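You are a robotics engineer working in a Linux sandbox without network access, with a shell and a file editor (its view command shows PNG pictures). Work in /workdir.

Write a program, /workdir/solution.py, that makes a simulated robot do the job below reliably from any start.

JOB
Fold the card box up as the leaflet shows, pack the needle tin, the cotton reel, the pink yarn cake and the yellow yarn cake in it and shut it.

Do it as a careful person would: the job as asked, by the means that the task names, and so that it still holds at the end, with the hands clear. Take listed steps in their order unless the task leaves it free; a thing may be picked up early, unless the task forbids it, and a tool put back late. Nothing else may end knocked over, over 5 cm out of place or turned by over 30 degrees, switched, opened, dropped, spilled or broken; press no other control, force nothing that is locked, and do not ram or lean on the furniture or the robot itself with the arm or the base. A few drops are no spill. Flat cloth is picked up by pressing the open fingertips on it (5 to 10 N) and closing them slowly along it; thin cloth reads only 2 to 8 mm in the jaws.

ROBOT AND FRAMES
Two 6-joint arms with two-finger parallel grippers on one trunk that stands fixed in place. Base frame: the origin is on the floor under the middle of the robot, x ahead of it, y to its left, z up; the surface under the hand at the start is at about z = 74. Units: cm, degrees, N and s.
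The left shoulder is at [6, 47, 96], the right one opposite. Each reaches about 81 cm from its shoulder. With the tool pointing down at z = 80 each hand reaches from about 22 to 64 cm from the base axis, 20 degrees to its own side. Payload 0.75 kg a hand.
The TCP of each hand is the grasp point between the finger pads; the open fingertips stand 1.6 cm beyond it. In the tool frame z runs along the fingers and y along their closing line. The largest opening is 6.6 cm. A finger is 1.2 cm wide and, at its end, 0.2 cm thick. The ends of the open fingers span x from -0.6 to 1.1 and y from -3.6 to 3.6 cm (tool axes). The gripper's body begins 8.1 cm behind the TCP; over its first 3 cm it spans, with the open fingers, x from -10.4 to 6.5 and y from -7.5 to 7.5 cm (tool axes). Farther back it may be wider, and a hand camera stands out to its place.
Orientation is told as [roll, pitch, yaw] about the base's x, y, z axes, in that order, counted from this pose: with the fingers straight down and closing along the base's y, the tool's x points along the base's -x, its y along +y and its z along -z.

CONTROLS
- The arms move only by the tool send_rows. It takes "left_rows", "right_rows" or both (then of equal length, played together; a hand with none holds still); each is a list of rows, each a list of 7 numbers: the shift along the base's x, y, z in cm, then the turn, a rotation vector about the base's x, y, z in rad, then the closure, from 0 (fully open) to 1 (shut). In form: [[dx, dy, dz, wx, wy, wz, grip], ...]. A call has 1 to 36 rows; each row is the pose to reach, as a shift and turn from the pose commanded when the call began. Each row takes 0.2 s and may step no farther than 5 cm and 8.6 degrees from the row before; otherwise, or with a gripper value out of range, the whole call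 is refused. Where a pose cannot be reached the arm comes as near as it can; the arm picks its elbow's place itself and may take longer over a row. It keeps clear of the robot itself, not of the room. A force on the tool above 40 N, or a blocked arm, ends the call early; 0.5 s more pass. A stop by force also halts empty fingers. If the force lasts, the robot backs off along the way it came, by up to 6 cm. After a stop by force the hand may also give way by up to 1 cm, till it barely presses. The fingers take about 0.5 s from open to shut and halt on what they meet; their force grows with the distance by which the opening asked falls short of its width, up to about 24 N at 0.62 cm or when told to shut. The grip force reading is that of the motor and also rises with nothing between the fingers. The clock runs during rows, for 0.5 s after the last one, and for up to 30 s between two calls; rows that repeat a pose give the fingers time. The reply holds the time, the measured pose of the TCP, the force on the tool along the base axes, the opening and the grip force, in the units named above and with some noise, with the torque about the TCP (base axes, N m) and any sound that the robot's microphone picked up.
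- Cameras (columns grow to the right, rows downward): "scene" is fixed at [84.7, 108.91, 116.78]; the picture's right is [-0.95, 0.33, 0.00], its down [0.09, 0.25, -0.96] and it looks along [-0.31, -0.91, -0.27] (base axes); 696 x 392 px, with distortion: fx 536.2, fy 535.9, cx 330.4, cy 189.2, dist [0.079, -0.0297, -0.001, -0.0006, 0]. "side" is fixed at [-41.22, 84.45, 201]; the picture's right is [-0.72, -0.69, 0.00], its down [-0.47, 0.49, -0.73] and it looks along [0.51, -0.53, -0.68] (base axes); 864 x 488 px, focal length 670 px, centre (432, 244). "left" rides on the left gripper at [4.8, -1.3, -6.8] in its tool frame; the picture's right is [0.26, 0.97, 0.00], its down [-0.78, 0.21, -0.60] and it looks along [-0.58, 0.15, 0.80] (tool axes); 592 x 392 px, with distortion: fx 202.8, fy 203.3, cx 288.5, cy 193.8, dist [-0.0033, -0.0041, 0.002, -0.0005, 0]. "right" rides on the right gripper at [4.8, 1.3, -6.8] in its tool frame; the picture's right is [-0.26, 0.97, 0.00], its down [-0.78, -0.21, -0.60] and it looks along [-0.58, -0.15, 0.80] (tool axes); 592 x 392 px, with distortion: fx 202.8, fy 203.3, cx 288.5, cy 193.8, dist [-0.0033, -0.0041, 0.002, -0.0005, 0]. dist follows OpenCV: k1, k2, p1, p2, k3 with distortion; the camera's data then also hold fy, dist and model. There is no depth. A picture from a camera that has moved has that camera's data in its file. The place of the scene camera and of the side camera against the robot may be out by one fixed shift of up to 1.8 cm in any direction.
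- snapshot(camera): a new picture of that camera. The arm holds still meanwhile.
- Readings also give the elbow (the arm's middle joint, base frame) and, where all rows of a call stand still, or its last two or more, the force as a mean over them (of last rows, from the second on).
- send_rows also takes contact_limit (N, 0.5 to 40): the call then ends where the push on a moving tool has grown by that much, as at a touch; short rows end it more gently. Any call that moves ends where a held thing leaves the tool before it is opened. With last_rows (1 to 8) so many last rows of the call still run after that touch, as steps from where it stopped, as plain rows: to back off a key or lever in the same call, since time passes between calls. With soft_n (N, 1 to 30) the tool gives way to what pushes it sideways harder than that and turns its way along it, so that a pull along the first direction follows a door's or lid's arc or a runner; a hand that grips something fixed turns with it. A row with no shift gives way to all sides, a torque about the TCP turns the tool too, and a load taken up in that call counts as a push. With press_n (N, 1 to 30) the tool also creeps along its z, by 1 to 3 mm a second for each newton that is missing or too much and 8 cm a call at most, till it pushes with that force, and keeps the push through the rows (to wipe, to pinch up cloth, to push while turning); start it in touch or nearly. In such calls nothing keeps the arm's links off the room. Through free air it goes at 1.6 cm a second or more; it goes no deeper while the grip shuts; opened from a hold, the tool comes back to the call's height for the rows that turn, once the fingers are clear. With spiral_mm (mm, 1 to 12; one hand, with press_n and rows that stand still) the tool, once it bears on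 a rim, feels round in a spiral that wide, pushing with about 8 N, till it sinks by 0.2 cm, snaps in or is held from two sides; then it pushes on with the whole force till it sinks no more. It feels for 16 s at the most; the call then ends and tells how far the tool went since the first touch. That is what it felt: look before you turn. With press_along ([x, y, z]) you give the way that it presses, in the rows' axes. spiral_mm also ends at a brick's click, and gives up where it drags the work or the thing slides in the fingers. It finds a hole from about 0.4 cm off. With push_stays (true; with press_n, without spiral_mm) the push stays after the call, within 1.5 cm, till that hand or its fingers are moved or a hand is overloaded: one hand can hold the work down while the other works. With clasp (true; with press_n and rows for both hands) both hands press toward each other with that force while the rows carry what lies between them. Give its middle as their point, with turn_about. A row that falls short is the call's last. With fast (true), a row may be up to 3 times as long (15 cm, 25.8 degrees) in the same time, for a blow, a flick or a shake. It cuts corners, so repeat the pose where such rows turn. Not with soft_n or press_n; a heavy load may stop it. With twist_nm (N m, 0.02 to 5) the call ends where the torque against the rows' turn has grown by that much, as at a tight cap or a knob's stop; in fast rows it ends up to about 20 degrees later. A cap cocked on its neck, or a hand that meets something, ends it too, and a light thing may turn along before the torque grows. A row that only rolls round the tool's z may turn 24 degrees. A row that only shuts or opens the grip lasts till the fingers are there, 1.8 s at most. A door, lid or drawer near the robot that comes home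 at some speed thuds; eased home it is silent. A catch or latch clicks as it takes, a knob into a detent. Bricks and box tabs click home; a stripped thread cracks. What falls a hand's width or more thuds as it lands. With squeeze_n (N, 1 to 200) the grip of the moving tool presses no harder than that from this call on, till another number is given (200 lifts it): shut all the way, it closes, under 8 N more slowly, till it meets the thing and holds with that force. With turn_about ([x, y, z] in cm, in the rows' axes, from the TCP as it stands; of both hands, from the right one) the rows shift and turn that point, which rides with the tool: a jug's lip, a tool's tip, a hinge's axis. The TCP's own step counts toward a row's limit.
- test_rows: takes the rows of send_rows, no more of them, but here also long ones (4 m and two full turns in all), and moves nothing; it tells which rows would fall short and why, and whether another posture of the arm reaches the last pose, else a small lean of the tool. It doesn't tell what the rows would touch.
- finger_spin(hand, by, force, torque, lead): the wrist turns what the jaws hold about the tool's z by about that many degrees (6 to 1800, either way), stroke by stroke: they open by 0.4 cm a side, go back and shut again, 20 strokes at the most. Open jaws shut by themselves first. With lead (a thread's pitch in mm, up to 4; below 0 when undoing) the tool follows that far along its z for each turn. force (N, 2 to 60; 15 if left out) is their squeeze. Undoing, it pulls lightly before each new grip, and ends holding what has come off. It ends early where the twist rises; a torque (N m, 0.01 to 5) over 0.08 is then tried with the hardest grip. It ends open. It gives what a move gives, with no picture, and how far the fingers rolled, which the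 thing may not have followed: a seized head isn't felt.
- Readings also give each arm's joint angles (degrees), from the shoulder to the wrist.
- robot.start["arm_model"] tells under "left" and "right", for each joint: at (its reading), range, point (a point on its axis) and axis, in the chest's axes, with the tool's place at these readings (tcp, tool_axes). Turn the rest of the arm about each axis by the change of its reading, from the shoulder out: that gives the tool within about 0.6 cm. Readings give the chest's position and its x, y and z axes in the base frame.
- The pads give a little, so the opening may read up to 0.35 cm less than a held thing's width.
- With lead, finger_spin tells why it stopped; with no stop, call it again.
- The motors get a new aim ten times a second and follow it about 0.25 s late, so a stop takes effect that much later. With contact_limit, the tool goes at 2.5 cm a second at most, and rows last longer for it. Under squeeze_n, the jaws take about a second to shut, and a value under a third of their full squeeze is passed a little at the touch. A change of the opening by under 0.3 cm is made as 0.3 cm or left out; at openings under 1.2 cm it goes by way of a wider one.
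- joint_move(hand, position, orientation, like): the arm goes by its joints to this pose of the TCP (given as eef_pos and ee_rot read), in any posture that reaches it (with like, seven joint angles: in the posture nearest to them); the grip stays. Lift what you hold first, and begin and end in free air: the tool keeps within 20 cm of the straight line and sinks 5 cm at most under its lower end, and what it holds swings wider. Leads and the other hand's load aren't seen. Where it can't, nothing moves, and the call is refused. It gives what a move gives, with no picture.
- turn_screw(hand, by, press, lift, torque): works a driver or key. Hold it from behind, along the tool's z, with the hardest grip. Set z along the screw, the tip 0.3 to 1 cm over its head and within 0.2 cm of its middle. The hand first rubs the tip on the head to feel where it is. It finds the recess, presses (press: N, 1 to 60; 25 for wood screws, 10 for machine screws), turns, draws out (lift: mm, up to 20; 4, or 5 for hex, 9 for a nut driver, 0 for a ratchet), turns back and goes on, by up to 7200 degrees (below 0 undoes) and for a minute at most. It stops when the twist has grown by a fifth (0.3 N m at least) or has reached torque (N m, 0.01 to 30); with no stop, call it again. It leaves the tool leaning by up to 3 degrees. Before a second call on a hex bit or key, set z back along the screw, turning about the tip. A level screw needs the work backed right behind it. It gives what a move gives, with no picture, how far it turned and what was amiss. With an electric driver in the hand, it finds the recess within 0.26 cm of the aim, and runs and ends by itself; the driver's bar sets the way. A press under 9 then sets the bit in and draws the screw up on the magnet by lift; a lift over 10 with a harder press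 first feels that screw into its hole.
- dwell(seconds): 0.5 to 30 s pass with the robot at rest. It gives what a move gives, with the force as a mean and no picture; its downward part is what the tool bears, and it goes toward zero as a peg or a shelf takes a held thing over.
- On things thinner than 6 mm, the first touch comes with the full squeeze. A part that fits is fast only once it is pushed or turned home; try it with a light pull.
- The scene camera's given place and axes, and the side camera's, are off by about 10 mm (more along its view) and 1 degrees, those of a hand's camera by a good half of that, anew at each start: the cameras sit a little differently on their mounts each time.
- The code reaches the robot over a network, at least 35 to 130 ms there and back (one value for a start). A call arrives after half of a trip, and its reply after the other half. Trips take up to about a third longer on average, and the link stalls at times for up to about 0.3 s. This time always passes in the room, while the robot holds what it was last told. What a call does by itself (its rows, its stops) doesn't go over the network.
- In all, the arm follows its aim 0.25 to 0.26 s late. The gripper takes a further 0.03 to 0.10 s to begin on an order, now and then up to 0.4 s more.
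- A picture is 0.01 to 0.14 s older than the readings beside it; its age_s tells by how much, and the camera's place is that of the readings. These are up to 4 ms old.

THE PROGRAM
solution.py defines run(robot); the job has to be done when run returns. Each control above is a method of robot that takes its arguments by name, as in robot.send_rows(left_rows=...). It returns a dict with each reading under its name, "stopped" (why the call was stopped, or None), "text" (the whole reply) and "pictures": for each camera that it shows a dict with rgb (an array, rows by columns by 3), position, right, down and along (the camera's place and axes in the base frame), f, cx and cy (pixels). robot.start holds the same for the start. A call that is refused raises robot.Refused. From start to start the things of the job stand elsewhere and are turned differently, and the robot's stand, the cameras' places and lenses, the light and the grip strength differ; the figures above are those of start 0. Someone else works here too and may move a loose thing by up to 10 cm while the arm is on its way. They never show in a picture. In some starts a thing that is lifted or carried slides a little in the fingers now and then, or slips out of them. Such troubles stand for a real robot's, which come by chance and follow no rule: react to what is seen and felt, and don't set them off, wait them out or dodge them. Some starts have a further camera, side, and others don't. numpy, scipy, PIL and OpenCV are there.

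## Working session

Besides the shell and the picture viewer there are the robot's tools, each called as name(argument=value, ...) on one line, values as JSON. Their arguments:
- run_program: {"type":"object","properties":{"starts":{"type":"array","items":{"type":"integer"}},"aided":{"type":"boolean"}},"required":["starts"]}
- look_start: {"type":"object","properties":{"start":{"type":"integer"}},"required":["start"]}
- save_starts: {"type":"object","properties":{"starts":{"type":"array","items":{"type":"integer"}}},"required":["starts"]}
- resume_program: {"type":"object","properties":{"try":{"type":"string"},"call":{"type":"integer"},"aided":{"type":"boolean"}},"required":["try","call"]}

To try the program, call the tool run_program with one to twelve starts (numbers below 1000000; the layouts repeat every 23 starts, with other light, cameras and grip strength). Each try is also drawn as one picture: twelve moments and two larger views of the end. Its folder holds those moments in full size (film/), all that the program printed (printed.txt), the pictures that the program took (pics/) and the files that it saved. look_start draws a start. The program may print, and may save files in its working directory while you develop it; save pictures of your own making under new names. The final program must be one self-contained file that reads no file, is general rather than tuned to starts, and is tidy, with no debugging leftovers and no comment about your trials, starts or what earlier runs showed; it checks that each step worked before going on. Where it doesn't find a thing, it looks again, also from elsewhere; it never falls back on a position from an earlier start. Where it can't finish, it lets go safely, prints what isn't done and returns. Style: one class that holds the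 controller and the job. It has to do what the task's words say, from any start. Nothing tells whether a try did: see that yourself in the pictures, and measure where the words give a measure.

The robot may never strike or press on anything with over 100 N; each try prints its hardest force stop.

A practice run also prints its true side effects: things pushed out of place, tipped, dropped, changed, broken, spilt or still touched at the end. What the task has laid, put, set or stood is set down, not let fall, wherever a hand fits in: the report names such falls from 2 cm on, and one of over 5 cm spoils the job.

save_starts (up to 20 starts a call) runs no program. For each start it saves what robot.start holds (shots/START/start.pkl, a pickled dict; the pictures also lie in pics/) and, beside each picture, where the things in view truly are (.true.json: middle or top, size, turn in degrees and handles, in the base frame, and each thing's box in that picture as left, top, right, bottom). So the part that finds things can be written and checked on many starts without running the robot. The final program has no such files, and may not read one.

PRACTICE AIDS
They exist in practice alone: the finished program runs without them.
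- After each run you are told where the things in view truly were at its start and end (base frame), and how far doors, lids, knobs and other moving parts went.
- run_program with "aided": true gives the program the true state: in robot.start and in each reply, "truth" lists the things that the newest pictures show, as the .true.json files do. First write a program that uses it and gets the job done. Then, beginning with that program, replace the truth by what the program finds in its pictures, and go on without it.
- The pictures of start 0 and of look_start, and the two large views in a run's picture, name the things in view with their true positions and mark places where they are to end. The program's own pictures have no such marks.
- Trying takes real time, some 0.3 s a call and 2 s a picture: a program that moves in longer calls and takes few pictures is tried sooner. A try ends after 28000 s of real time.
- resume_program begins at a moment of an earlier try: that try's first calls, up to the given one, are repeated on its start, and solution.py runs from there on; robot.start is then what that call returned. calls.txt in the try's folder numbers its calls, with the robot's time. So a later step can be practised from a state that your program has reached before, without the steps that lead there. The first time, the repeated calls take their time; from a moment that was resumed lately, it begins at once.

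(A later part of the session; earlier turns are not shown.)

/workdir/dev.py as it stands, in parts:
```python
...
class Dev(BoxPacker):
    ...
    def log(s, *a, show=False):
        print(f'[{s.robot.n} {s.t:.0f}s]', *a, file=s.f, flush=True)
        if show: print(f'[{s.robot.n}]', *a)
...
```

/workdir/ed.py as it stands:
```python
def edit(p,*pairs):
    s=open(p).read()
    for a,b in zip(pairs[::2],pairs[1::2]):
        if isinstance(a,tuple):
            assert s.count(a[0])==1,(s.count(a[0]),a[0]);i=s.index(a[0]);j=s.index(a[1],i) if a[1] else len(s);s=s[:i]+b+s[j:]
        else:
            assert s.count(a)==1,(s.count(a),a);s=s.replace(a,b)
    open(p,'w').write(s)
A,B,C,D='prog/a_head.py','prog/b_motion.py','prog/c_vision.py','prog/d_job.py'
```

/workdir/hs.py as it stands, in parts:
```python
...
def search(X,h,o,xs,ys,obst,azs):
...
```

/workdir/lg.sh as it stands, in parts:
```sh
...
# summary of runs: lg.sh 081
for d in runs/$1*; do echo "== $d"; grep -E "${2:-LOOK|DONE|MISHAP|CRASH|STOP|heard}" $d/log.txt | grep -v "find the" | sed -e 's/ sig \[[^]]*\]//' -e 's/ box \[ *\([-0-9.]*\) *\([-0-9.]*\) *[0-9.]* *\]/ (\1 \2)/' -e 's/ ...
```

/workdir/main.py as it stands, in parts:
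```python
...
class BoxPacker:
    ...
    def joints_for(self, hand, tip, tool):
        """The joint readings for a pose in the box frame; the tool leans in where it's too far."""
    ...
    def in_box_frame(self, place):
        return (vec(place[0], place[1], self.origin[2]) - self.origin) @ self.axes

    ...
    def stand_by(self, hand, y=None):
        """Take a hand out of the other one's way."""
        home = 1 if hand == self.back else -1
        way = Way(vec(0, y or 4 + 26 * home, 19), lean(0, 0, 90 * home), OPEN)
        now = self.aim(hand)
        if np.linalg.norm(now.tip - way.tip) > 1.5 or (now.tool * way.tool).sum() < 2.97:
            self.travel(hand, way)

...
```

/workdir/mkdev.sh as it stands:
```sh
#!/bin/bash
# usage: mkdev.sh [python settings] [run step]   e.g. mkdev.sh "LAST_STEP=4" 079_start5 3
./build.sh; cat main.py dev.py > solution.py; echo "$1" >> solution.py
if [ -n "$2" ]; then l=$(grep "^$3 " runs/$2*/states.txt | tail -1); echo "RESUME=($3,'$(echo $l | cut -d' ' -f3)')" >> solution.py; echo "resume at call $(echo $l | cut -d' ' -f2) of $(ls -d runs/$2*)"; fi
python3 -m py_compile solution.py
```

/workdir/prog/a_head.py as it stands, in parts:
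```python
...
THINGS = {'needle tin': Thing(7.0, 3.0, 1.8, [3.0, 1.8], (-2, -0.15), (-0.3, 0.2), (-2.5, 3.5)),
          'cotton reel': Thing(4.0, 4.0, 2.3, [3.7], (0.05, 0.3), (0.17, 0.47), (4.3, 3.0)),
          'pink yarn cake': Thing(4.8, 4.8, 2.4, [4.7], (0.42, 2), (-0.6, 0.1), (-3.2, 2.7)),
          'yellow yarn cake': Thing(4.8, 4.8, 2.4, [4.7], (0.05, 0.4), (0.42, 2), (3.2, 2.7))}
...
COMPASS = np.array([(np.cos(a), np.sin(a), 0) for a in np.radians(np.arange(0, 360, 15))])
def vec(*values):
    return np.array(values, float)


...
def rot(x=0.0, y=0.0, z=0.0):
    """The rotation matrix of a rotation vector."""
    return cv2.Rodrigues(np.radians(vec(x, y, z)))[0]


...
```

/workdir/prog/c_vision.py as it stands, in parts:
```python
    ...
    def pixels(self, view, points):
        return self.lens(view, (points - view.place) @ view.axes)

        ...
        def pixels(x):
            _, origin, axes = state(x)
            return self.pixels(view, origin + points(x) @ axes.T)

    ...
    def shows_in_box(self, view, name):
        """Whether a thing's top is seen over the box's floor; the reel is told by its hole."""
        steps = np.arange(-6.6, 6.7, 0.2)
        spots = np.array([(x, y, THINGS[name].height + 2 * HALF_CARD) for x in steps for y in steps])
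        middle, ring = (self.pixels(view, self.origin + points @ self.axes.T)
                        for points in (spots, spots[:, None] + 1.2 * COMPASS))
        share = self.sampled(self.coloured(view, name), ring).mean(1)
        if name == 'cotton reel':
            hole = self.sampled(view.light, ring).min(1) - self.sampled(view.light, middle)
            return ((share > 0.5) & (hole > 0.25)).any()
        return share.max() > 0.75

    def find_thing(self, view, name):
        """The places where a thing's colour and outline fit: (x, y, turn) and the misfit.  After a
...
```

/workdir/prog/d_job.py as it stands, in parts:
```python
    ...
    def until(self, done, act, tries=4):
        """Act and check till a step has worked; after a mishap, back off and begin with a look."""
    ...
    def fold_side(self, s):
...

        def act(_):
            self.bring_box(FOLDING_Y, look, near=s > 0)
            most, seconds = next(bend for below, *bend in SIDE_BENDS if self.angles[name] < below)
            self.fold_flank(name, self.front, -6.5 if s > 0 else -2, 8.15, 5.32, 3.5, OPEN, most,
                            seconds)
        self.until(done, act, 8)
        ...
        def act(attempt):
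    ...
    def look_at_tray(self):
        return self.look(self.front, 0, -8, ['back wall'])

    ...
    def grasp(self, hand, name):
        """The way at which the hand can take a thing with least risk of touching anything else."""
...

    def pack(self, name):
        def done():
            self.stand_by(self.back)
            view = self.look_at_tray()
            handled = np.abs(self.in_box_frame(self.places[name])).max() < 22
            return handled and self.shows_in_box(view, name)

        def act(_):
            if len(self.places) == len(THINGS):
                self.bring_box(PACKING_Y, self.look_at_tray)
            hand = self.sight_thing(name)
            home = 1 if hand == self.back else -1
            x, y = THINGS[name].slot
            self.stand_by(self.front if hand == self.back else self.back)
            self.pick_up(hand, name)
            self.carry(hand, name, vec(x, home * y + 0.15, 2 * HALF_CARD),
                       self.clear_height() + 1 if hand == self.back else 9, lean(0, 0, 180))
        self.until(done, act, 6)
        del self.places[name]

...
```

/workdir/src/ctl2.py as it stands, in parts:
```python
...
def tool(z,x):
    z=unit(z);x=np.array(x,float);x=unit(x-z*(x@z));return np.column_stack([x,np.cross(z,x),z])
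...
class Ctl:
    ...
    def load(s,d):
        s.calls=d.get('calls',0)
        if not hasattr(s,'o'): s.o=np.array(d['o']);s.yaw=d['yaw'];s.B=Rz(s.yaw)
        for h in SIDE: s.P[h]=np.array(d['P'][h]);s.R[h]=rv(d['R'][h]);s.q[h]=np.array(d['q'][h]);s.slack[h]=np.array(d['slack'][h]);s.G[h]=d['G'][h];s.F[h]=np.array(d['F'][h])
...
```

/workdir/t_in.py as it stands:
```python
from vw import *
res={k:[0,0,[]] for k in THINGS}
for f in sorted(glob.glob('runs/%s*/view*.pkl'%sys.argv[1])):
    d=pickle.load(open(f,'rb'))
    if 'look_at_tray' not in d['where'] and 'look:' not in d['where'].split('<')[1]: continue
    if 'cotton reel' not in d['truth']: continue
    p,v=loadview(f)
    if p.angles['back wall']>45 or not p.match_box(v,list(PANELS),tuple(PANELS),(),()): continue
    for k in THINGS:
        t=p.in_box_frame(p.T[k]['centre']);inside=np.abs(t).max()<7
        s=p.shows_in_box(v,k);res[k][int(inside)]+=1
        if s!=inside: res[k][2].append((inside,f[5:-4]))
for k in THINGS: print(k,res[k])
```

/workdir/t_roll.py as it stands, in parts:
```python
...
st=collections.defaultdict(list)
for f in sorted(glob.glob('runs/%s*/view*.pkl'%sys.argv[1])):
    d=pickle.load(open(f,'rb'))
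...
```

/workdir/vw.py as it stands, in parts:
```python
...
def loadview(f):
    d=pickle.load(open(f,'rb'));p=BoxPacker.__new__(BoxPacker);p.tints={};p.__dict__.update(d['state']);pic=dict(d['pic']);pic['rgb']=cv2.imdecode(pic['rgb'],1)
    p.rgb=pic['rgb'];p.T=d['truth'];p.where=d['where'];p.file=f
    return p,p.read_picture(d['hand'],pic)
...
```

resume_program(try="088_start4", call=381, aided=true)

```text
start 4: the program ran to its end; ended at 1149 s after 220 calls; force stops 0; side effects: none; picture: runs/091_start4/film.png
truly, at the start (base frame, cm): card box middle [46.9, -14.5, 74.1], turned 6.0 degrees; needle tin middle [45.5, -46.3, 74.9], turned 17.0 degrees; card box inside top [46.8, -14.3, 74.3], turned 6.0 degrees; cotton reel middle [29.3, -47.2, 75.1], turned -135.0 degrees; pink yarn cake middle [39.2, 30.6, 75.2], turned 61.0 degrees; yellow yarn cake middle [64.1, 23.2, 75.2], turned -98.0 degrees; card box left front ear middle [37.3, -26.8, 74.1], turned to -0.0 degrees (shut 90.0, open 0.0); card box left side middle [36.1, -15.6, 74.1], turned to -0.0 degrees (shut 90.0, open 0.0); card box front wall middle [48.1, -25.7, 74.1], turned to -0.0 degrees (shut 90.0, open 0.0); card box wall top middle [48.4, -28.7, 74.1], turned to -0.0 degrees (shut 90.0, open 0.0); card box inner wall middle [48.7, -31.6, 74.1], turned to -0.0 degrees (shut 90.0, open 0.0); card box left lid wing middle [34.7, 6.8, 74.1], turned to 0.0 degrees (shut 90.0, open 0.0); card box right front ear middle [58.8, -24.5, 74.1], turned to -0.0 degrees (shut 90.0, open 0.0); card box left back ear middle [34.9, -4.5, 74.1], turned to 0.0 degrees (shut 90.0, open 0.0); card box right side middle [57.6, -13.3, 74.1], turned to -0.0 degrees (shut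 90.0, open 0.0); card box back wall middle [45.6, -3.2, 74.1], turned to -0.0 degrees (shut 90.0, open 0.0)
truly, at the end (base frame, cm): card box middle [39.5, 0.1, 74.1], turned 0.0 degrees; needle tin middle [37.2, -3.1, 75.8], turned 0.0 degrees; card box inside top [39.5, 0.3, 74.3], turned 0.0 degrees; cotton reel middle [29.3, -47.2, 75.1], turned -135.0 degrees; pink yarn cake middle [40.0, 42.4, 75.2], turned 61.0 degrees; yellow yarn cake middle [64.1, 23.2, 75.2], turned -98.0 degrees; card box lid flap middle [39.6, 28.2, 85.0], turned to 75.0 degrees (shut 90.0, open 0.0); card box wall top middle [39.5, -8.2, 79.5], turned to 87.5 degrees (shut 90.0, open 0.0); card box inner wall middle [39.5, -7.8, 76.9], turned to 91.7 degrees (shut 90.0, open 0.0); card box front wall middle [39.5, -8.6, 76.8], turned to 89.5 degrees (shut 90.0, open 0.0); card box lid middle [39.6, 21.1, 79.6], turned to -1.1 degrees (shut 90.0, open 0.0); card box right lid wing middle [47.0, 20.6, 81.6], turned to 97.0 degrees (shut 90.0, open 0.0); card box left lid wing middle [32.0, 20.6, 81.6], turned to 94.9 degrees (shut 90.0, open 0.0); card box left side middle [31.4, 0.1, 76.8], turned to 89.5 degrees (shut 90.0, open 0.0); card box right side middle [47.7, 0.1, 76.8], turned to 89.6 degrees (shut 90.0, open 0.0); card box left back ear middle [34.3, 8.5, 76.8], turned to 89.6 degrees (shut 90.0, open 0.0)
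truly, parts that move: card box left front ear turns from 90 (shut) to 0 (open) degrees: -0 at the start, -0 to 89.6 on the way, 89.6 at the end; card box left side turns from 90 (shut) to 0 (open) degrees: -0 at the start, -0 to 89.5 on the way, 89.5 at the end; card box front wall turns from 90 (shut) to 0 (open) degrees: -0 at the start, -0 to 89.5 on the way, 89.5 at the end; card box wall top turns from 90 (shut) to 0 (open) degrees: -0 at the start, -0 to 87.5 on the way, 87.5 at the end; card box inner wall turns from 90 (shut) to 0 (open) degrees: -0 at the start, -0 to 91.7 on the way, 91.7 at the end; card box left lid wing turns from 90 (shut) to 0 (open) degrees: 0 at the start, 0 to 94.9 on the way, 94.9 at the end; card box right front ear turns from 90 (shut) to 0 (open) degrees: -0 at the start, -0 to 89.6 on the way, 89.6 at the end; card box left back ear turns from 90 (shut) to 0 (open) degrees: 0 at the start, 0 to 89.6 on the way, 89.6 at the end
[399] MISHAP until:779 | act:1399 | sight_thing:1360 | search_thing:871 the needle tin is not to be seen
[436] MISHAP until:779 | act:1399 | sight_thing:1360 | search_thing:871 the needle tin is not to be seen
[473] MISHAP until:779 | act:1399 | sight_thing:1360 | search_thing:871 the needle tin is not to be seen
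[510] MISHAP until:779 | act:1399 | sight_thing:1360 | search_thing:871 the needle tin is not to be seen
[547] MISHAP until:779 | act:1399 | sight_thing:1360 | search_thing:871 the needle tin is not to be seen
[554] MISHAP run:1494 | f:1591 | pack:1406 | until:782 it did not work in several tries
Not done, as it did not work in several tries: pack the needle tin, pack the cotton reel, pack the pink yarn cake, pack the yellow yarn cake, shut the lid
t=1149 front wall=89.5 wall top=87.5 inner wall=91.7 back wall=24.5 flap=75.0 side+1=89.6 front ear+1=89.6 back ear+1=90.1 wing+1=97.0 side-1=89.5 front ear-1=89.6 back ear-1=89.6 wing-1=94.9
```

```bash
cd /workdir && sed -n 1,22p runs/091_start4/log.txt | sed -e 's/np.float64//g' -e 's/array//g' | cut -c1-170; python3 vw.py r 3 $(ls runs/091_start4/view*.pkl | sed -n '3,8p')
```

```text
[338 730s] STEP 12 pack the needle tin
[339 804s] travel:371<stand_by:381  wall top=87.5 back wall=24.5 lid=-1.1 flap=75.0 side+1=89.6 back ear+1=90.1 wing+1=97.0 side-1=89.5 back ear-1=89.6 wing-1=94.9   
[340 805s] travel:373<stand_by:381     
[341 806s] travel:371<look:604     
[342 810s] travel:373<look:604  front wall=89.5 inner wall=91.7 front ear+1=89.6 front ear-1=89.6   
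[343 810s] LOOK ok=False share 0.20 n=50 sig [0.08 1.47 0.23] box [ 39.3  -11.97  73.81] err [ -0.2  -12.07] yaw -0.7 err -0.7 back wall 21±1.9/24.5
[343 810s] LOOK ok=True share 0.88 n=193 sig [0.03 0.04 0.12] box [39.84 -0.05 73.81] err [ 0.34 -0.15] yaw 0.3 err 0.3 back wall 26±0.8/24.5
[344 812s] travel:373<look:604     
[345 812s] LOOK ok=True share 0.89 n=157 sig [0.03 0.03 0.11] box [39.78 -0.08 73.81] err [ 0.28 -0.18] yaw 0.5 err 0.5 back wall 28±0.6/24.5
[347 813s] travel:370<sight_thing:1353     
[348 817s] travel:373<sight_thing:1353  R[  5.4 -46.6   9.9] d[ 0.  -0.  -0.1] F[2. 0. 3.] o6.59    
[349 817s] THING needle tin [] ([40.8, -52.4, 75.5], -23.0)
[350 819s] travel:373<stand_by:381  R[  5.4 -46.6   9.8] d[ 0.  -0.  -0.1] F[2. 0. 4.] o6.59    
[351 820s] travel:370<stand_by:381     
[352 823s] travel:373<stand_by:381     
[353 827s] travel:373<search_thing:865     
[354 827s] THING needle tin [(([ 40.9, -52.6, 156.9]), (1.25))] ([40.8, -52.4, 75.5], -23.0)
[355 830s] travel:373<stand_by:381     
[357 836s] travel:373<sight_thing:1353  R[  0.7 -52.5  10. ] d[0.  0.1 0.1] F[ 2. -0.  4.] o6.59    
[358 836s] THING needle tin [(([ 41. , -52.5, 157.5]), (0.95))] ([40.8, -52.4, 75.5], -23.0)
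[360 837s] pick_up:1368<act:1403  R[  0.9 -52.3   3.9] d[0.1 0.1 0. ] F[ 2. -0.  3.] o6.59    
[361 838s] pick_up:1369<act:1403  R[  0.7 -52.5   0.9] d[0.  0.1 0. ] F[3. 1. 2.] o6.59    
```

View /workdir/v/m.png

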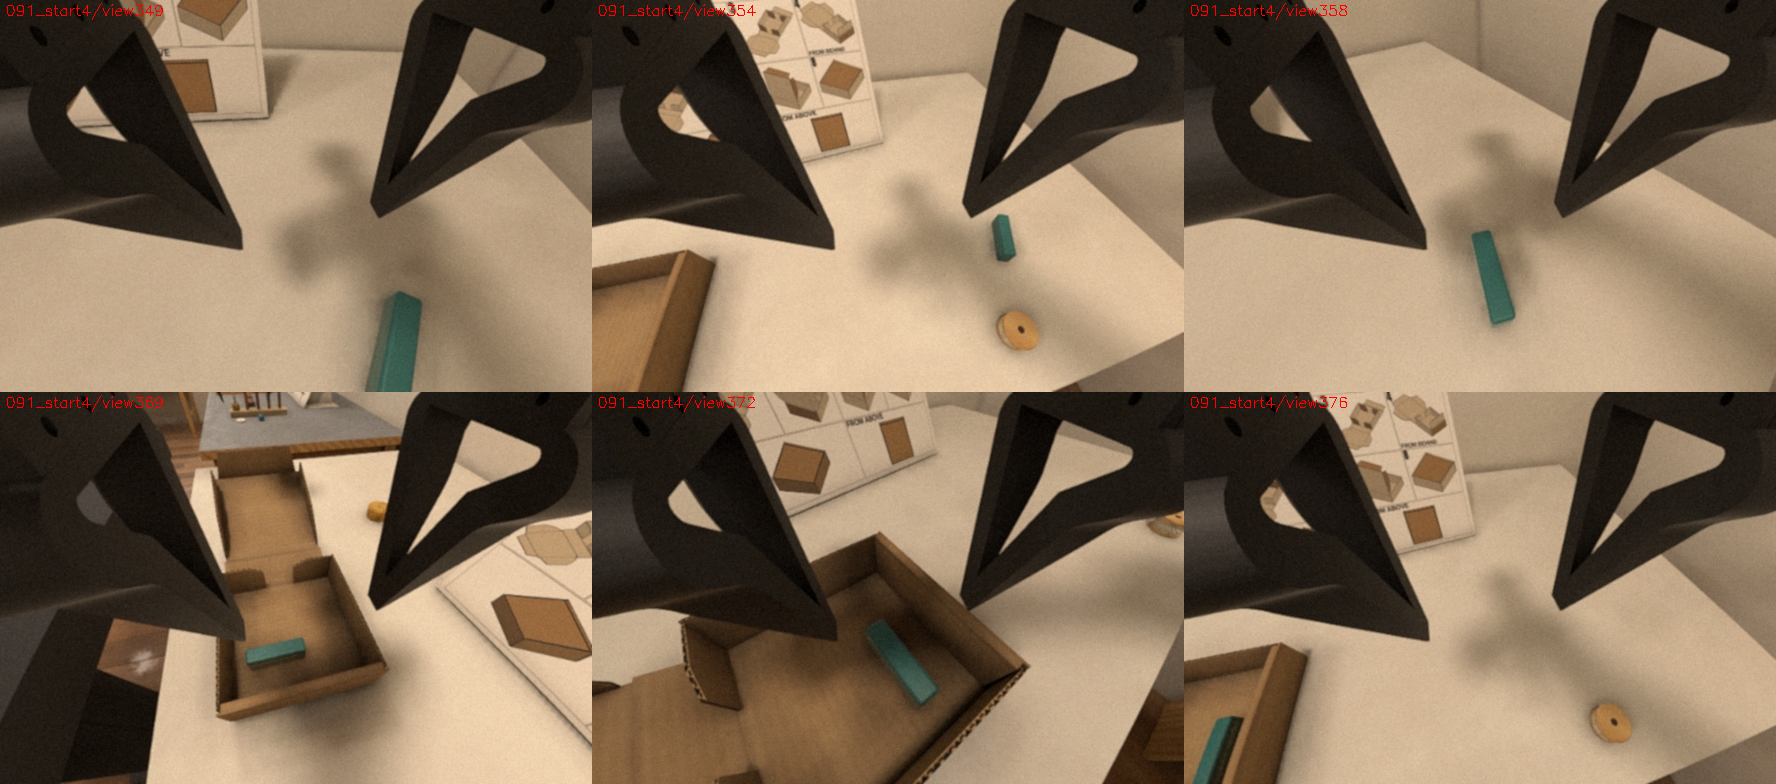

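```bash
cd /workdir && python3 - <<'E'
from ed import *
edit(C,
'''        middle, ring = (self.pixels(view, self.origin + points @ self.axes.T)
                        for points in (spots, spots[:, None] + 1.2 * COMPASS))
''','''        radius = 0.8 if name == 'needle tin' else 1.2
        middle, ring = (self.pixels(view, self.origin + points @ self.axes.T)
                        for points in (spots, spots[:, None] + radius * COMPASS))
''')
edit(D,
('''    def pack(self, name):''','''        def act(_):
            if len(self.places)'''),
'''    def pack(self, name):
        """A thing is in if it was held till it stood on the box's floor, or if it's seen there."""
        def done():
            self.stand_by(self.back)
            view = self.look_at_tray()
            away = np.abs(self.in_box_frame(self.places[name])).max()
            return (set_down and away < 6) or (away < 22 and self.shows_in_box(view, name))

''',
'''        def act(_):
            if len(self.places) == len(THINGS):
''','''        def act(_):
            nonlocal set_down
            set_down = False
            if len(self.places) == len(THINGS):
''',
'''        self.until(done, act, 6)
        del self.places[name]''','''            set_down = True

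        set_down = False
        self.until(done, act, 6)
        del self.places[name]''')
E
./mkdev.sh "FRESH=True" 088_start4 12; python3 t_in.py '0[89][1-8]'
```

```text
resume at call 338 of runs/088_start4
needle tin [126, 202, []]
cotton reel [184, 144, []]
pink yarn cake [233, 95, []]
yellow yarn cake [283, 45, []]
```

resume_program(try="088_start4", call=381, aided=true)

```text
start 4: the program ran to its end; ended at 1051 s after 123 calls; force stops 0; side effects: none; picture: runs/092_start4/film.png
truly, at the start (base frame, cm): card box middle [46.9, -14.5, 74.1], turned 6.0 degrees; needle tin middle [45.5, -46.3, 74.9], turned 17.0 degrees; card box inside top [46.8, -14.3, 74.3], turned 6.0 degrees; cotton reel middle [29.3, -47.2, 75.1], turned -135.0 degrees; pink yarn cake middle [39.2, 30.6, 75.2], turned 61.0 degrees; yellow yarn cake middle [64.1, 23.2, 75.2], turned -98.0 degrees; card box left front ear middle [37.3, -26.8, 74.1], turned to -0.0 degrees (shut 90.0, open 0.0); card box left side middle [36.1, -15.6, 74.1], turned to -0.0 degrees (shut 90.0, open 0.0); card box front wall middle [48.1, -25.7, 74.1], turned to -0.0 degrees (shut 90.0, open 0.0); card box wall top middle [48.4, -28.7, 74.1], turned to -0.0 degrees (shut 90.0, open 0.0); card box inner wall middle [48.7, -31.6, 74.1], turned to -0.0 degrees (shut 90.0, open 0.0); card box left lid wing middle [34.7, 6.8, 74.1], turned to 0.0 degrees (shut 90.0, open 0.0); card box right front ear middle [58.8, -24.5, 74.1], turned to -0.0 degrees (shut 90.0, open 0.0); card box left back ear middle [34.9, -4.5, 74.1], turned to 0.0 degrees (shut 90.0, open 0.0); card box right side middle [57.6, -13.3, 74.1], turned to -0.0 degrees (shut 90.0, open 0.0); card box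 back wall middle [45.6, -3.2, 74.1], turned to -0.0 degrees (shut 90.0, open 0.0)
truly, at the end (base frame, cm): card box middle [39.4, 0.0, 74.1], turned 0.0 degrees; needle tin middle [37.2, -3.5, 75.8], turned 0.0 degrees; card box inside top [39.4, 0.1, 74.3], turned 0.0 degrees; cotton reel middle [43.8, -2.9, 75.4], turned -133.0 degrees; pink yarn cake middle [36.5, 2.9, 75.5], turned 69.0 degrees; yellow yarn cake middle [41.4, 2.6, 75.5], turned -78.0 degrees; card box wall top middle [39.4, -8.4, 79.5], turned to 86.8 degrees (shut 90.0, open 0.0); card box front wall middle [39.4, -8.7, 76.8], turned to 89.5 degrees (shut 90.0, open 0.0); card box lid flap middle [39.4, -7.6, 77.3], turned to 87.4 degrees (shut 90.0, open 0.0); card box inner wall middle [39.4, -8.0, 76.9], turned to 92.5 degrees (shut 90.0, open 0.0); card box lid middle [39.4, 0.7, 79.5], turned to 92.3 degrees (shut 90.0, open 0.0); card box back wall middle [39.4, 8.7, 76.8], turned to 87.6 degrees (shut 90.0, open 0.0); card box right back ear middle [44.6, 8.3, 76.8], turned to 89.5 degrees (shut 90.0, open 0.0); card box left back ear middle [34.1, 8.3, 76.8], turned to 89.6 degrees (shut 90.0, open 0.0); card box left lid wing middle [31.9, 0.3, 77.4], turned to 94.8 degrees (shut 90.0, open 0.0); card box right lid wing middle [46.8, 0.3, 77.4], turned to 96.9 degrees (shut 90.0, open 0.0)
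truly, parts that move: card box left front ear turns from 90 (shut) to 0 (open) degrees: -0 at the start, -0 to 89.6 on the way, 89.6 at the end; card box left side turns from 90 (shut) to 0 (open) degrees: -0 at the start, -0 to 89.5 on the way, 89.5 at the end; card box front wall turns from 90 (shut) to 0 (open) degrees: -0 at the start, -0 to 89.5 on the way, 89.5 at the end; card box wall top turns from 90 (shut) to 0 (open) degrees: -0 at the start, -0 to 87.5 on the way, 86.8 at the end; card box inner wall turns from 90 (shut) to 0 (open) degrees: -0 at the start, -0 to 92.5 on the way, 92.5 at the end; card box left lid wing turns from 90 (shut) to 0 (open) degrees: 0 at the start, 0 to 94.9 on the way, 94.8 at the end; card box right front ear turns from 90 (shut) to 0 (open) degrees: -0 at the start, -0 to 89.6 on the way, 89.6 at the end; card box left back ear turns from 90 (shut) to 0 (open) degrees: 0 at the start, 0 to 90 on the way, 89.6 at the end
[412] MISHAP until:780 | act:1407 | pick_up:1370 | go:356 | move:295 the wrist would have to turn right round
The box is folded, packed and shut.
t=1050 front wall=89.5 wall top=86.8 inner wall=92.5 back wall=87.6 lid=92.3 flap=87.4 side+1=89.5 front ear+1=89.6 back ear+1=89.5 wing+1=96.9 side-1=89.5 front ear-1=89.6 back ear-1=89.6 wing-1=94.8
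```

```bash
cd /workdir && grep -B6 -A12 MISHAP runs/092_start4/log.txt | sed -e 's/np.float64//g' -e 's/array//g' | cut -c1-170; cat > t_slots.py <<'E'
from vw import *
import re
for d in sorted(glob.glob('runs/%s*'%sys.argv[1])):
    fs=sorted(glob.glob(d+'/view*.pkl'))
    if not fs or 'DONE 15' not in open(d+'/log.txt').read(): continue
    n=int(re.search(r'\[(\d+) \d+s\] DONE 15',open(d+'/log.txt').read()).group(1))
    f=[f for f in fs if int(f[-7:-4])<=n][-1]
    D=pickle.load(open(f,'rb')); T=D['truth']; b=T['card box']; m=D['state']['mirror']
    yaw=b['yaw']+(180 if m<0 else 0)
    T0=pickle.load(open([f for f in fs if int(f[-7:-4])>250][0],'rb'))['truth']
    s=''
    for k in THINGS:
        q=(rot(z=-yaw)@(vec(*T[k]['centre'])-b['centre']))*vec(1,m,1)
        src=T0[k]['centre']
        s+=f" | {src[0]:3.0f},{src[1]:3.0f} dx{q[0]-THINGS[k].slot[0]:+.1f} dy{abs(q[1])-THINGS[k].slot[1]:+.1f} z{T[k]['centre'][2]-74:.1f}"
    print(d[5:].replace('start',''),s)
E
python3 t_slots.py '08[368]'
```

```text
[404 924s] travel:373<look:604     
[405 924s] LOOK ok=True share 0.89 n=157 sig [0.03 0.03 0.11] box [39.73 -0.12 73.81] err [ 0.23 -0.22] yaw 0.4 err 0.4 back wall 28±0.6/24.5
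[406 926s] travel:373<stand_by:381     
[409 930s] travel:373<sight_thing:1354  L[19.7 25.3  7.8] d[0.1 0.2 0. ] F[ 0. -2.  3.] o6.43    
[410 930s] THING yellow yarn cake [(([ 64.6,  23. , 156. ]), (0.34))] ([64.1, 23.2, 75.2], -98.0)
[412 936s] pick_up:1369<act:1407  L[23.  23.8  2.9] d[ 0. -0. -0.] F[-11.  -3.   5.] o6.43    
[412 936s] MISHAP until:780 | act:1407 | pick_up:1370 | go:356 | move:295 the wrist would have to turn right round
[413 937s] back_off:394<back_off:1592  L[23.  23.8  2.8] d[ 0.   0.  -0.1] F[-8.  0.  5.] o6.43    
[414 942s] back_off:396<back_off:1592     
[415 943s] back_off:394<back_off:1592     
[416 944s] back_off:396<back_off:1592     
[417 947s] travel:373<stand_by:381     
[418 949s] travel:373<look:604     
[419 949s] LOOK ok=True share 0.90 n=157 sig [0.02 0.03 0.1 ] box [39.76 -0.17 73.81] err [ 0.26 -0.27] yaw 0.4 err 0.4 back wall 27±0.6/24.6
[420 952s] travel:373<stand_by:381     
[423 956s] travel:373<sight_thing:1354  L[19.8 25.5  7.7] d[ 0.1  0.3 -0.1] F[-1. -1.  4.] o6.43    
[424 956s] THING yellow yarn cake [(([ 64.6,  23.1, 159.1]), (0.34))] ([64.1, 23.2, 75.2], -98.0)
[427 958s] pick_up:1369<act:1407  L[23.4 24.1  3.3] d[0.2 0.3 0.1] F[-11.   5.   4.] o6.43    
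[428 959s] pick_up:1370<act:1407  L[24.8 22.8  0.8] d[-0.   0.   0.1] F[-9.  6.  4.] o6.43    
083_1  |  63,-45 dx+0.2 dy-0.3 z1.2 |  30,-53 dx+0.5 dy-0.1 z1.4 |  30, 42 dx+0.6 dy+0.1 z1.5 |  49, 42 dx+7.8 dy+39.8 z1.2
083_2  |  42,-38 dx-0.5 dy-0.1 z1.2 |  53,-35 dx-0.3 dy-0.3 z1.4 |  31, 41 dx-0.4 dy-0.0 z1.5 |  59, 35 dx+17.2 dy+33.6 z1.2
083_3  |  54,-44 dx-0.0 dy+0.0 z1.2 |  24,-45 dx+0.1 dy-0.0 z1.4 |  62, 30 dx-0.4 dy+0.0 z1.5 |  40, 42 dx+0.5 dy+38.5 z1.2
083_5  |  44,-36 dx-0.3 dy+0.1 z1.2 |  59,-24 dx-0.7 dy+0.1 z1.4 |  40, 42 dx-0.1 dy-0.3 z1.5 |  54, 42 dx+12.8 dy+39.6 z1.2
083_8  |  38,-38 dx+0.1 dy+0.3 z1.2 |  27,-43 dx+0.3 dy+0.2 z1.4 |  30, 42 dx+0.1 dy-0.3 z1.5 |  40, 48 dx-0.2 dy+45.5 z1.2
083_9  |  36,-35 dx+0.0 dy+0.1 z1.2 |  58,-22 dx-1.1 dy-0.3 z1.4 |  44, 42 dx-0.1 dy-0.1 z1.5 |  42, 56 dx+5.9 dy+48.0 z1.2
086_10  |  34,-44 dx+0.1 dy+0.0 z1.2 |  41,-34 dx-0.2 dy-0.3 z1.4 |  32, 38 dx-0.0 dy+0.1 z1.5 |  48, 39 dx-0.3 dy+0.0 z1.5
086_11  |  36,-35 dx-0.0 dy-0.1 z1.2 |  48,-34 dx-0.0 dy-0.1 z1.4 |  29, 50 dx-0.2 dy+0.2 z1.5 |  49, 42 dx-0.1 dy-0.1 z1.5
086_13  |  55,-49 dx+0.1 dy+0.2 z1.2 |  46,-50 dx-0.1 dy+0.1 z1.4 |  52, 42 dx-0.1 dy+0.1 z1.5 |  41, 46 dx-0.3 dy-0.1 z1.5
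086_14  |  59,-45 dx-0.3 dy-0.2 z1.2 |  49,-44 dx-0.4 dy-0.0 z1.4 |  38, 42 dx-0.4 dy+0.1 z1.5 |  50, 43 dx-0.4 dy-0.2 z1.5
086_15  |  46,-49 dx-0.2 dy-0.1 z1.2 |  60,-27 dx-0.8 dy+0.1 z1.4 |  36, 38 dx+0.0 dy-0.1 z1.5 |  59, 33 dx-0.6 dy-0.3 z1.5
086_17  |  47,-40 dx-0.1 dy+0.2 z1.2 |  73,-43 dx-0.3 dy-0.3 z1.4 |  68, 30 dx-0.7 dy-0.3 z1.5 |  52, 42 dx+0.1 dy+0.0 z1.5
086_18  |  43,-38 dx+0.1 dy-0.3 z1.2 |  58,-34 dx-0.2 dy-0.1 z1.4 |  54, 42 dx+0.0 dy-0.1 z1.5 |  30, 42 dx-0.3 dy-0.1 z1.5
086_19  |  36,-37 dx+0.1 dy+0.0 z1.2 |  44,-55 dx-0.2 dy+0.1 z1.4 |  36, 42 dx-0.1 dy-0.1 z1.5 |  48, 41 dx-0.0 dy-0.3 z1.5
086_20  |  38,-53 dx-0.4 dy-0.1 z1.2 |  34,-33 dx-0.4 dy+0.1 z1.4 |  41, 42 dx+0.1 dy-0.1 z1.5 |  53, 42 dx-0.3 dy-0.4 z1.5
086_21  |  48,-36 dx-0.3 dy-0.1 z1.2 |  33,-36 dx+0.1 dy-0.1 z1.4 |  40, 50 dx+0.2 dy+0.3 z1.5 |  32, 42 dx+0.0 dy+0.0 z1.5
088_1  |  63,-45 dx-0.4 dy-0.2 z1.2 |  30,-53 dx+0.1 dy-0.1 z1.4 |  31, 42 dx+0.0 dy+0.0 z1.5 |  48, 42 dx+0.1 dy-0.1 z1.5
088_16  |  31,-47 dx-0.2 dy-0.1 z1.2 |  52,-47 dx+0.0 dy+0.0 z1.4 |  38, 38 dx+0.0 dy+0.1 z1.5 |  55, 41 dx-0.5 dy-0.1 z1.5
088_2  |  42,-38 dx+0.3 dy-0.2 z1.2 |  53,-35 dx-0.2 dy-0.2 z1.4 |  31, 42 dx-0.3 dy+0.1 z1.5 |  59, 35 dx-0.0 dy-0.2 z1.5
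088_22  |  53,-36 dx-0.4 dy+0.2 z1.2 |  25,-33 dx-0.1 dy+0.4 z1.4 |  60, 38 dx+0.2 dy-0.3 z1.5 |  46, 42 dx-0.1 dy-0.3 z1.5
088_3  |  54,-44 dx+0.0 dy-0.1 z1.2 |  24,-45 dx-0.2 dy-0.2 z1.4 |  62, 30 dx-0.6 dy+0.1 z1.5 |  33, 42 dx+0.2 dy+0.0 z1.5
088_5  |  44,-36 dx-0.2 dy-0.1 z1.2 |  59,-24 dx-1.1 dy+0.1 z1.4 |  40, 42 dx+0.1 dy-0.0 z1.5 |  54, 42 dx-0.1 dy-0.1 z1.5
088_6  |  59,-46 dx-0.1 dy+0.0 z1.2 |  30,-48 dx-0.3 dy+0.3 z1.4 |  38, 37 dx+0.2 dy-0.0 z1.5 |  57, 37 dx+0.1 dy-0.3 z1.5
088_7  |  42,-44 dx+0.1 dy+0.5 z1.2 |  62,-49 dx-0.2 dy+0.4 z1.4 |  56, 38 dx+0.1 dy-0.7 z1.5 |  36, 40 dx+0.3 dy-0.5 z1.5
088_8  |  38,-38 dx+0.0 dy-0.1 z1.2 |  27,-43 dx+0.1 dy-0.0 z1.4 |  30, 42 dx+0.3 dy+0.2 z1.5 |  40, 48 dx+0.1 dy+0.1 z1.5
088_9  |  36,-35 dx+0.4 dy-0.2 z1.2 |  58,-22 dx-0.5 dy+0.1 z1.4 |  44, 42 dx+0.1 dy+0.0 z1.5 |  42, 56 dx+0.1 dy-0.2 z1.5
```

```bash
cd /workdir && cat > t_g.py <<'E'
from vw import *
p,v=loadview(sys.argv[1]); name=sys.argv[2]; hand=v.hand
print('readings',v.joints,'goal',p.goal[hand])
p.within_reach=lambda h,w: True
for pl in (p.places[name],p.find_thing(v,name)[0][0]):
    p.places[name]=pl; w=p.grasp(hand,name)
    print(pl,[p.joints_for(hand,w.tip-b*w.tool[:,2],w.tool).round() for b in (9,3,0)], w.tool[:,2], w.tool[:,0])
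E
python3 t_g.py runs/092_start4/view410.pkl "yellow yarn cake"; python3 t_g.py runs/088_start9/view402.pkl "cotton reel"
```

```text
readings [24.4 32.8 98.7 -7.7  7.7  1.8] goal [24.49 32.83 98.67 -6.24  7.81 -0.13]
[ 64.54  22.97 147.4 ] [array([  24.,   33.,  107., -174.,    6.,  172.]), array([  24.,   44.,   94., -174.,    4.,  172.]), array([  24.,   49.,   87., -174.,    3.,  172.])] [ 0.69 -0.29 -0.67] [-0.62  0.26 -0.74]
[ 64.64  23.   155.97] [array([  24.,   33.,  107., -174.,    6.,  172.]), array([  24.,   44.,   94., -174.,    4.,  172.]), array([  24.,   50.,   87., -174.,    3.,  172.])] [ 0.69 -0.29 -0.67] [-0.62  0.26 -0.74]
readings [  23.8   26.1  118.7  170.1   14.8 -169.6] goal [  23.97   26.53  118.69  170.83   15.43 -170.11]
[ 58.58 -22.34 155.84] [array([  25.,   27.,  119.,  174.,   15., -172.]), array([  25.,   38.,  107.,  174.,   15., -172.]), array([  25.,   43.,  101.,  174.,   14., -172.])] [ 0.67  0.32 -0.67] [-0.61 -0.28 -0.74]
[ 57.45 -22.75  17.51] [array([25., 52., 46.,  1., 83., 60.]), array([25., 56., 50.,  1., 75., 60.]), array([25., 59., 50.,  1., 71., 60.])] [ 0. -0. -1.] [-0.82  0.57 -0.  ]
```

```bash
cd /workdir; wc -l prog/*; cat prog/a_head.py
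```

```text
  164 prog/a_head.py
  235 prog/b_motion.py
  371 prog/c_vision.py
  740 prog/d_job.py
 1510 total
"""Fold a card box along its creases, pack four things into it and shut it.

Units are cm, degrees and N.  Moves are given for the fingertips in the box frame: its origin lies
on the table under the middle of the box's floor, y runs toward the lid and x away from the robot.
The hand on the lid's side is the back hand, the other one the front hand.  Where the lid lies to
the right, the frame is a mirror image and the hands swap their parts.
"""
import re
from collections import namedtuple
from functools import partial
from types import SimpleNamespace

import cv2
import numpy as np
from scipy.ndimage import map_coordinates
from scipy.spatial.transform import Rotation

# The arms.
HANDS = {'left': 1, 'right': -1}
SHOULDER = {'left': np.array([6.0, 47.0, 96.0]), 'right': np.array([6.0, -47.0, 96.0])}
ELBOW_OFFSET, LINK, WRIST_TO_TCP = 5.95, 30.0, 19.98
WRIST_REACH = 58.3
JOINT_LOW = np.array([-174, -103, 3, -174, -104, -172.5])
JOINT_HIGH = np.array([174, 69, 177, 174, 125, 172.5])
JOINT_STIFFNESS = np.array([50, 330, 300, 12, 42, 12.0])  # N m / rad
JOINT_FRICTION = np.array([0.25, 0.23, 0.24, 0.1, 0.11, 0.22])  # lag that it causes, unloaded
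GEAR_FRICTION = np.array([0.3, 0.42, 0.35, 0.2, 0.2, 0.2])  # further lag, as a part of the load's
OFFSET_SPREAD = np.array([1.2, 0.7, 0.8, 2.0, 1.5, 2.5])  # how wrong a joint's reading may be
MOUNT_SPREAD = np.array([0.4, 0.4, 0.4, 0.8, 0.8, 0.8])  # the same for a hand camera's mount
TOOL_DOWN = np.diag([-1.0, 1.0, -1.0])
FINGERTIP = np.array([0.36, 0.0, 1.63])
OPEN = 6.6

# The work place, in the base frame with y counted toward the lid.
TABLE_HEIGHT = 74.0
NEAR_X, FAR_X = 37.7, 39.7
FOLDING_Y, LID_Y, PACKING_Y = -2.3, -12.0, 0.0
WORK_AREA = np.array([[20.0, -30.0], [55.5, 36.0]])
# Places to look from, for the left hand: fingertip, then the arguments of lean().
SURVEY = [((47, 40, 20), (0, 0, 180)), ((38, 24, 18), (0, 0, 90)), ((42, 8, 14), (0, 0, 135)),
          ((33, 2, 20), (0, 0, 200)), ((38, -2, 14), (90, 35, 180)), ((40, 10, 16), (90, 25, 260)),
          ((34, 26, 22), (0, 0, 180)), ((30, 42, 20), (0, 0, 180))]
SEARCH = [((36, 34, 22), (0, 0, 180)), ((50, 32, 20), (0, 0, 165)), ((50, 48, 20), (0, 0, 180)),
          ((30, 48, 20), (0, 0, 180)), ((28, 24, 20), (0, 0, 180)), ((40, 12, 22), (0, 0, 180))]

# The things, in the order of packing.  Colours are log(red / green) and log(green / blue) against
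# the table's; a slot is a place in the box, with y counted toward the hand that packs it.
Thing = namedtuple('Thing', 'length width height grips redness yellowness slot')
THINGS = {'needle tin': Thing(7.0, 3.0, 1.8, [3.0, 1.8], (-2, -0.15), (-0.3, 0.2), (-2.5, 3.5)),
          'cotton reel': Thing(4.0, 4.0, 2.3, [3.7], (0.05, 0.3), (0.17, 0.47), (4.3, 3.0)),
          'pink yarn cake': Thing(4.8, 4.8, 2.4, [4.7], (0.42, 2), (-0.6, 0.1), (-3.2, 2.7)),
          'yellow yarn cake': Thing(4.8, 4.8, 2.4, [4.7], (0.05, 0.4), (0.42, 2), (3.2, 2.7))}

# A fingertip place, a tool orientation, an opening and a force to exert; None keeps what is set.
Way = namedtuple('Way', 'tip tool opening push', defaults=(None,) * 4)
NO_PUSH = np.zeros(3)
INSIDE, OUTSIDE = 1, -1
COMPASS = np.array([(np.cos(a), np.sin(a), 0) for a in np.radians(np.arange(0, 360, 15))])


def vec(*values):
    return np.array(values, float)


def unit(v):
    return v / np.maximum(np.linalg.norm(v, axis=-1, keepdims=True), 1e-9)


def sind(angle):
    return np.sin(np.radians(angle))


def cosd(angle):
    return np.cos(np.radians(angle))


def heading(v):
    return np.degrees(np.arctan2(v[1], v[0]))


def wrapped(angle):
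    return (angle + 180) % 360 - 180


def rot(x=0.0, y=0.0, z=0.0):
    """The rotation matrix of a rotation vector."""
    return cv2.Rodrigues(np.radians(vec(x, y, z)))[0]


def turn_between(first, second):
    return Rotation.from_matrix(second @ first.T).as_rotvec(degrees=True)


def lean(toward, tilt, camera):
    """The tool pointing down, its body tilted toward one heading, its camera toward another."""
    return rot(-tilt * sind(toward), tilt * cosd(toward)) @ rot(z=camera - 180) @ TOOL_DOWN


def robust_step(misfit, x, spread, scale, weight=1.0):
    """One step toward the x that keeps misfit(x) small, outliers aside, and x within its spread."""
    error = misfit(x)
    slope = np.column_stack([(misfit(x + e) - error) * 1e3 for e in np.eye(len(x)) * 1e-3])
    step = np.zeros(len(x))
    for _ in range(8):
        weighted = slope.T * (weight / (scale ** 2 + (error + slope @ step) ** 2))
        covariance = np.linalg.inv(weighted @ slope + np.diag(spread ** -2.0))
        step = -covariance @ (weighted @ error + x / spread ** 2)
    return x + step, np.sqrt(np.diag(covariance))


def panel(parent, crease, outward, corners):
    """A panel of the flat blank, with points along its rim and the rim's direction at each."""
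    corners = np.array(corners, float)
    if cv2.contourArea(corners.astype(np.float32), oriented=True) < 0:
        corners = corners[::-1]
    rim, along = [], []
    for start, end in zip(corners, np.roll(corners, -1, axis=0)):
        count = int(np.linalg.norm(end - start) / 0.6) + 1
        rim += [[*(start + (end - start) * (i + 0.5) / count), 0] for i in range(count)]
        along += [[*unit(end - start), 0]] * count
    return SimpleNamespace(parent=parent, crease=vec(*crease, 0), rim=np.array(rim),
                           along=np.array(along), axis=np.cross(vec(*outward, 0), vec(0, 0, 1)))


def blank():
    """The panels of the blank, parents first.  Paired ones carry the sign of their x."""
    def across(parent, crease, *half):
        outward = (0, np.sign(half[-1][1] - crease))
        return panel(parent, (0, crease), outward, [*half, *[(-x, y) for x, y in half[::-1]]])

    panels = {
        'floor': across(None, -8.66, (8.15, -8.66), (8.15, 8.66)),
        'front wall': across('floor', -8.66, (8.15, -8.66), (8.15, -13.98)),
        'wall top': across('front wall', -13.98, (7.75, -13.98), (7.75, -14.64)),
        'inner wall': across('wall top', -14.64, (7.75, -14.64), (7.75, -19.78), (5.9, -19.78),
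                             (5.9, -20.09), (2.9, -20.09), (2.9, -19.78)),
        'back wall': across('floor', 8.66, (8.15, 8.66), (8.15, 13.94)),
        'lid': across('back wall', 13.94, (7.85, 13.94), (7.85, 30.25)),
        'flap': across('lid', 30.25, (7.27, 30.25), (6.07, 34.83))}
    for s in (1, -1):
        panels['side', s] = panel('floor', (s * 8.15, 0), (s, 0), vec(s, 1) * [
            (8.15, -8.31), (13.47, -8.31), (13.47, 8.31), (8.15, 8.31)])
        for end, k in (('front ear', -1), ('back ear', 1)):
            panels[end, s] = panel(('side', s), (0, k * 8.31), (0, k), vec(s, k) * [
                (8.5, 8.31), (13.28, 8.31), (13.28, 12.34), (12.28, 14.35), (8.5, 14.35)])
        panels['wing', s] = panel('lid', (s * 7.7, 0), (s, 0), vec(s, 1) * [
            (7.7, 14.3), (9.28, 15.1), (10.89, 17.0), (12.22, 19.52), (12.22, 27.91), (7.7, 29.7)])
    return panels


PANELS = blank()
HALF_CARD = 0.14
TRAY_GRIP = vec(0, -8.33, 2.5)
TRAY_FOLDS = {'front wall': 89.5, 'wall top': 85.0, 'inner wall': 95.0,
              **{(name, s): 89.5 for name in ('side', 'front ear', 'back ear') for s in (1, -1)}}
# For a side that stands under an angle: how far to bend it and for how many seconds.
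SIDE_BENDS = [(60, 130, 1), (82, 150, 9), (90, 154, 9)]
# The lid as it lies open, as it springs back from an attempt to shut it, and shut.
LID_STATES = [{'back wall': 25.0, 'lid': 0.0, 'flap': 70.0},
              {'back wall': 54.0, 'lid': 48.0, 'flap': 60.0},
              {'back wall': 89.0, 'lid': 89.0, 'flap': 90.0}]
LID_PANELS = ('lid', 'flap', ('wing', 1), ('wing', -1))
```

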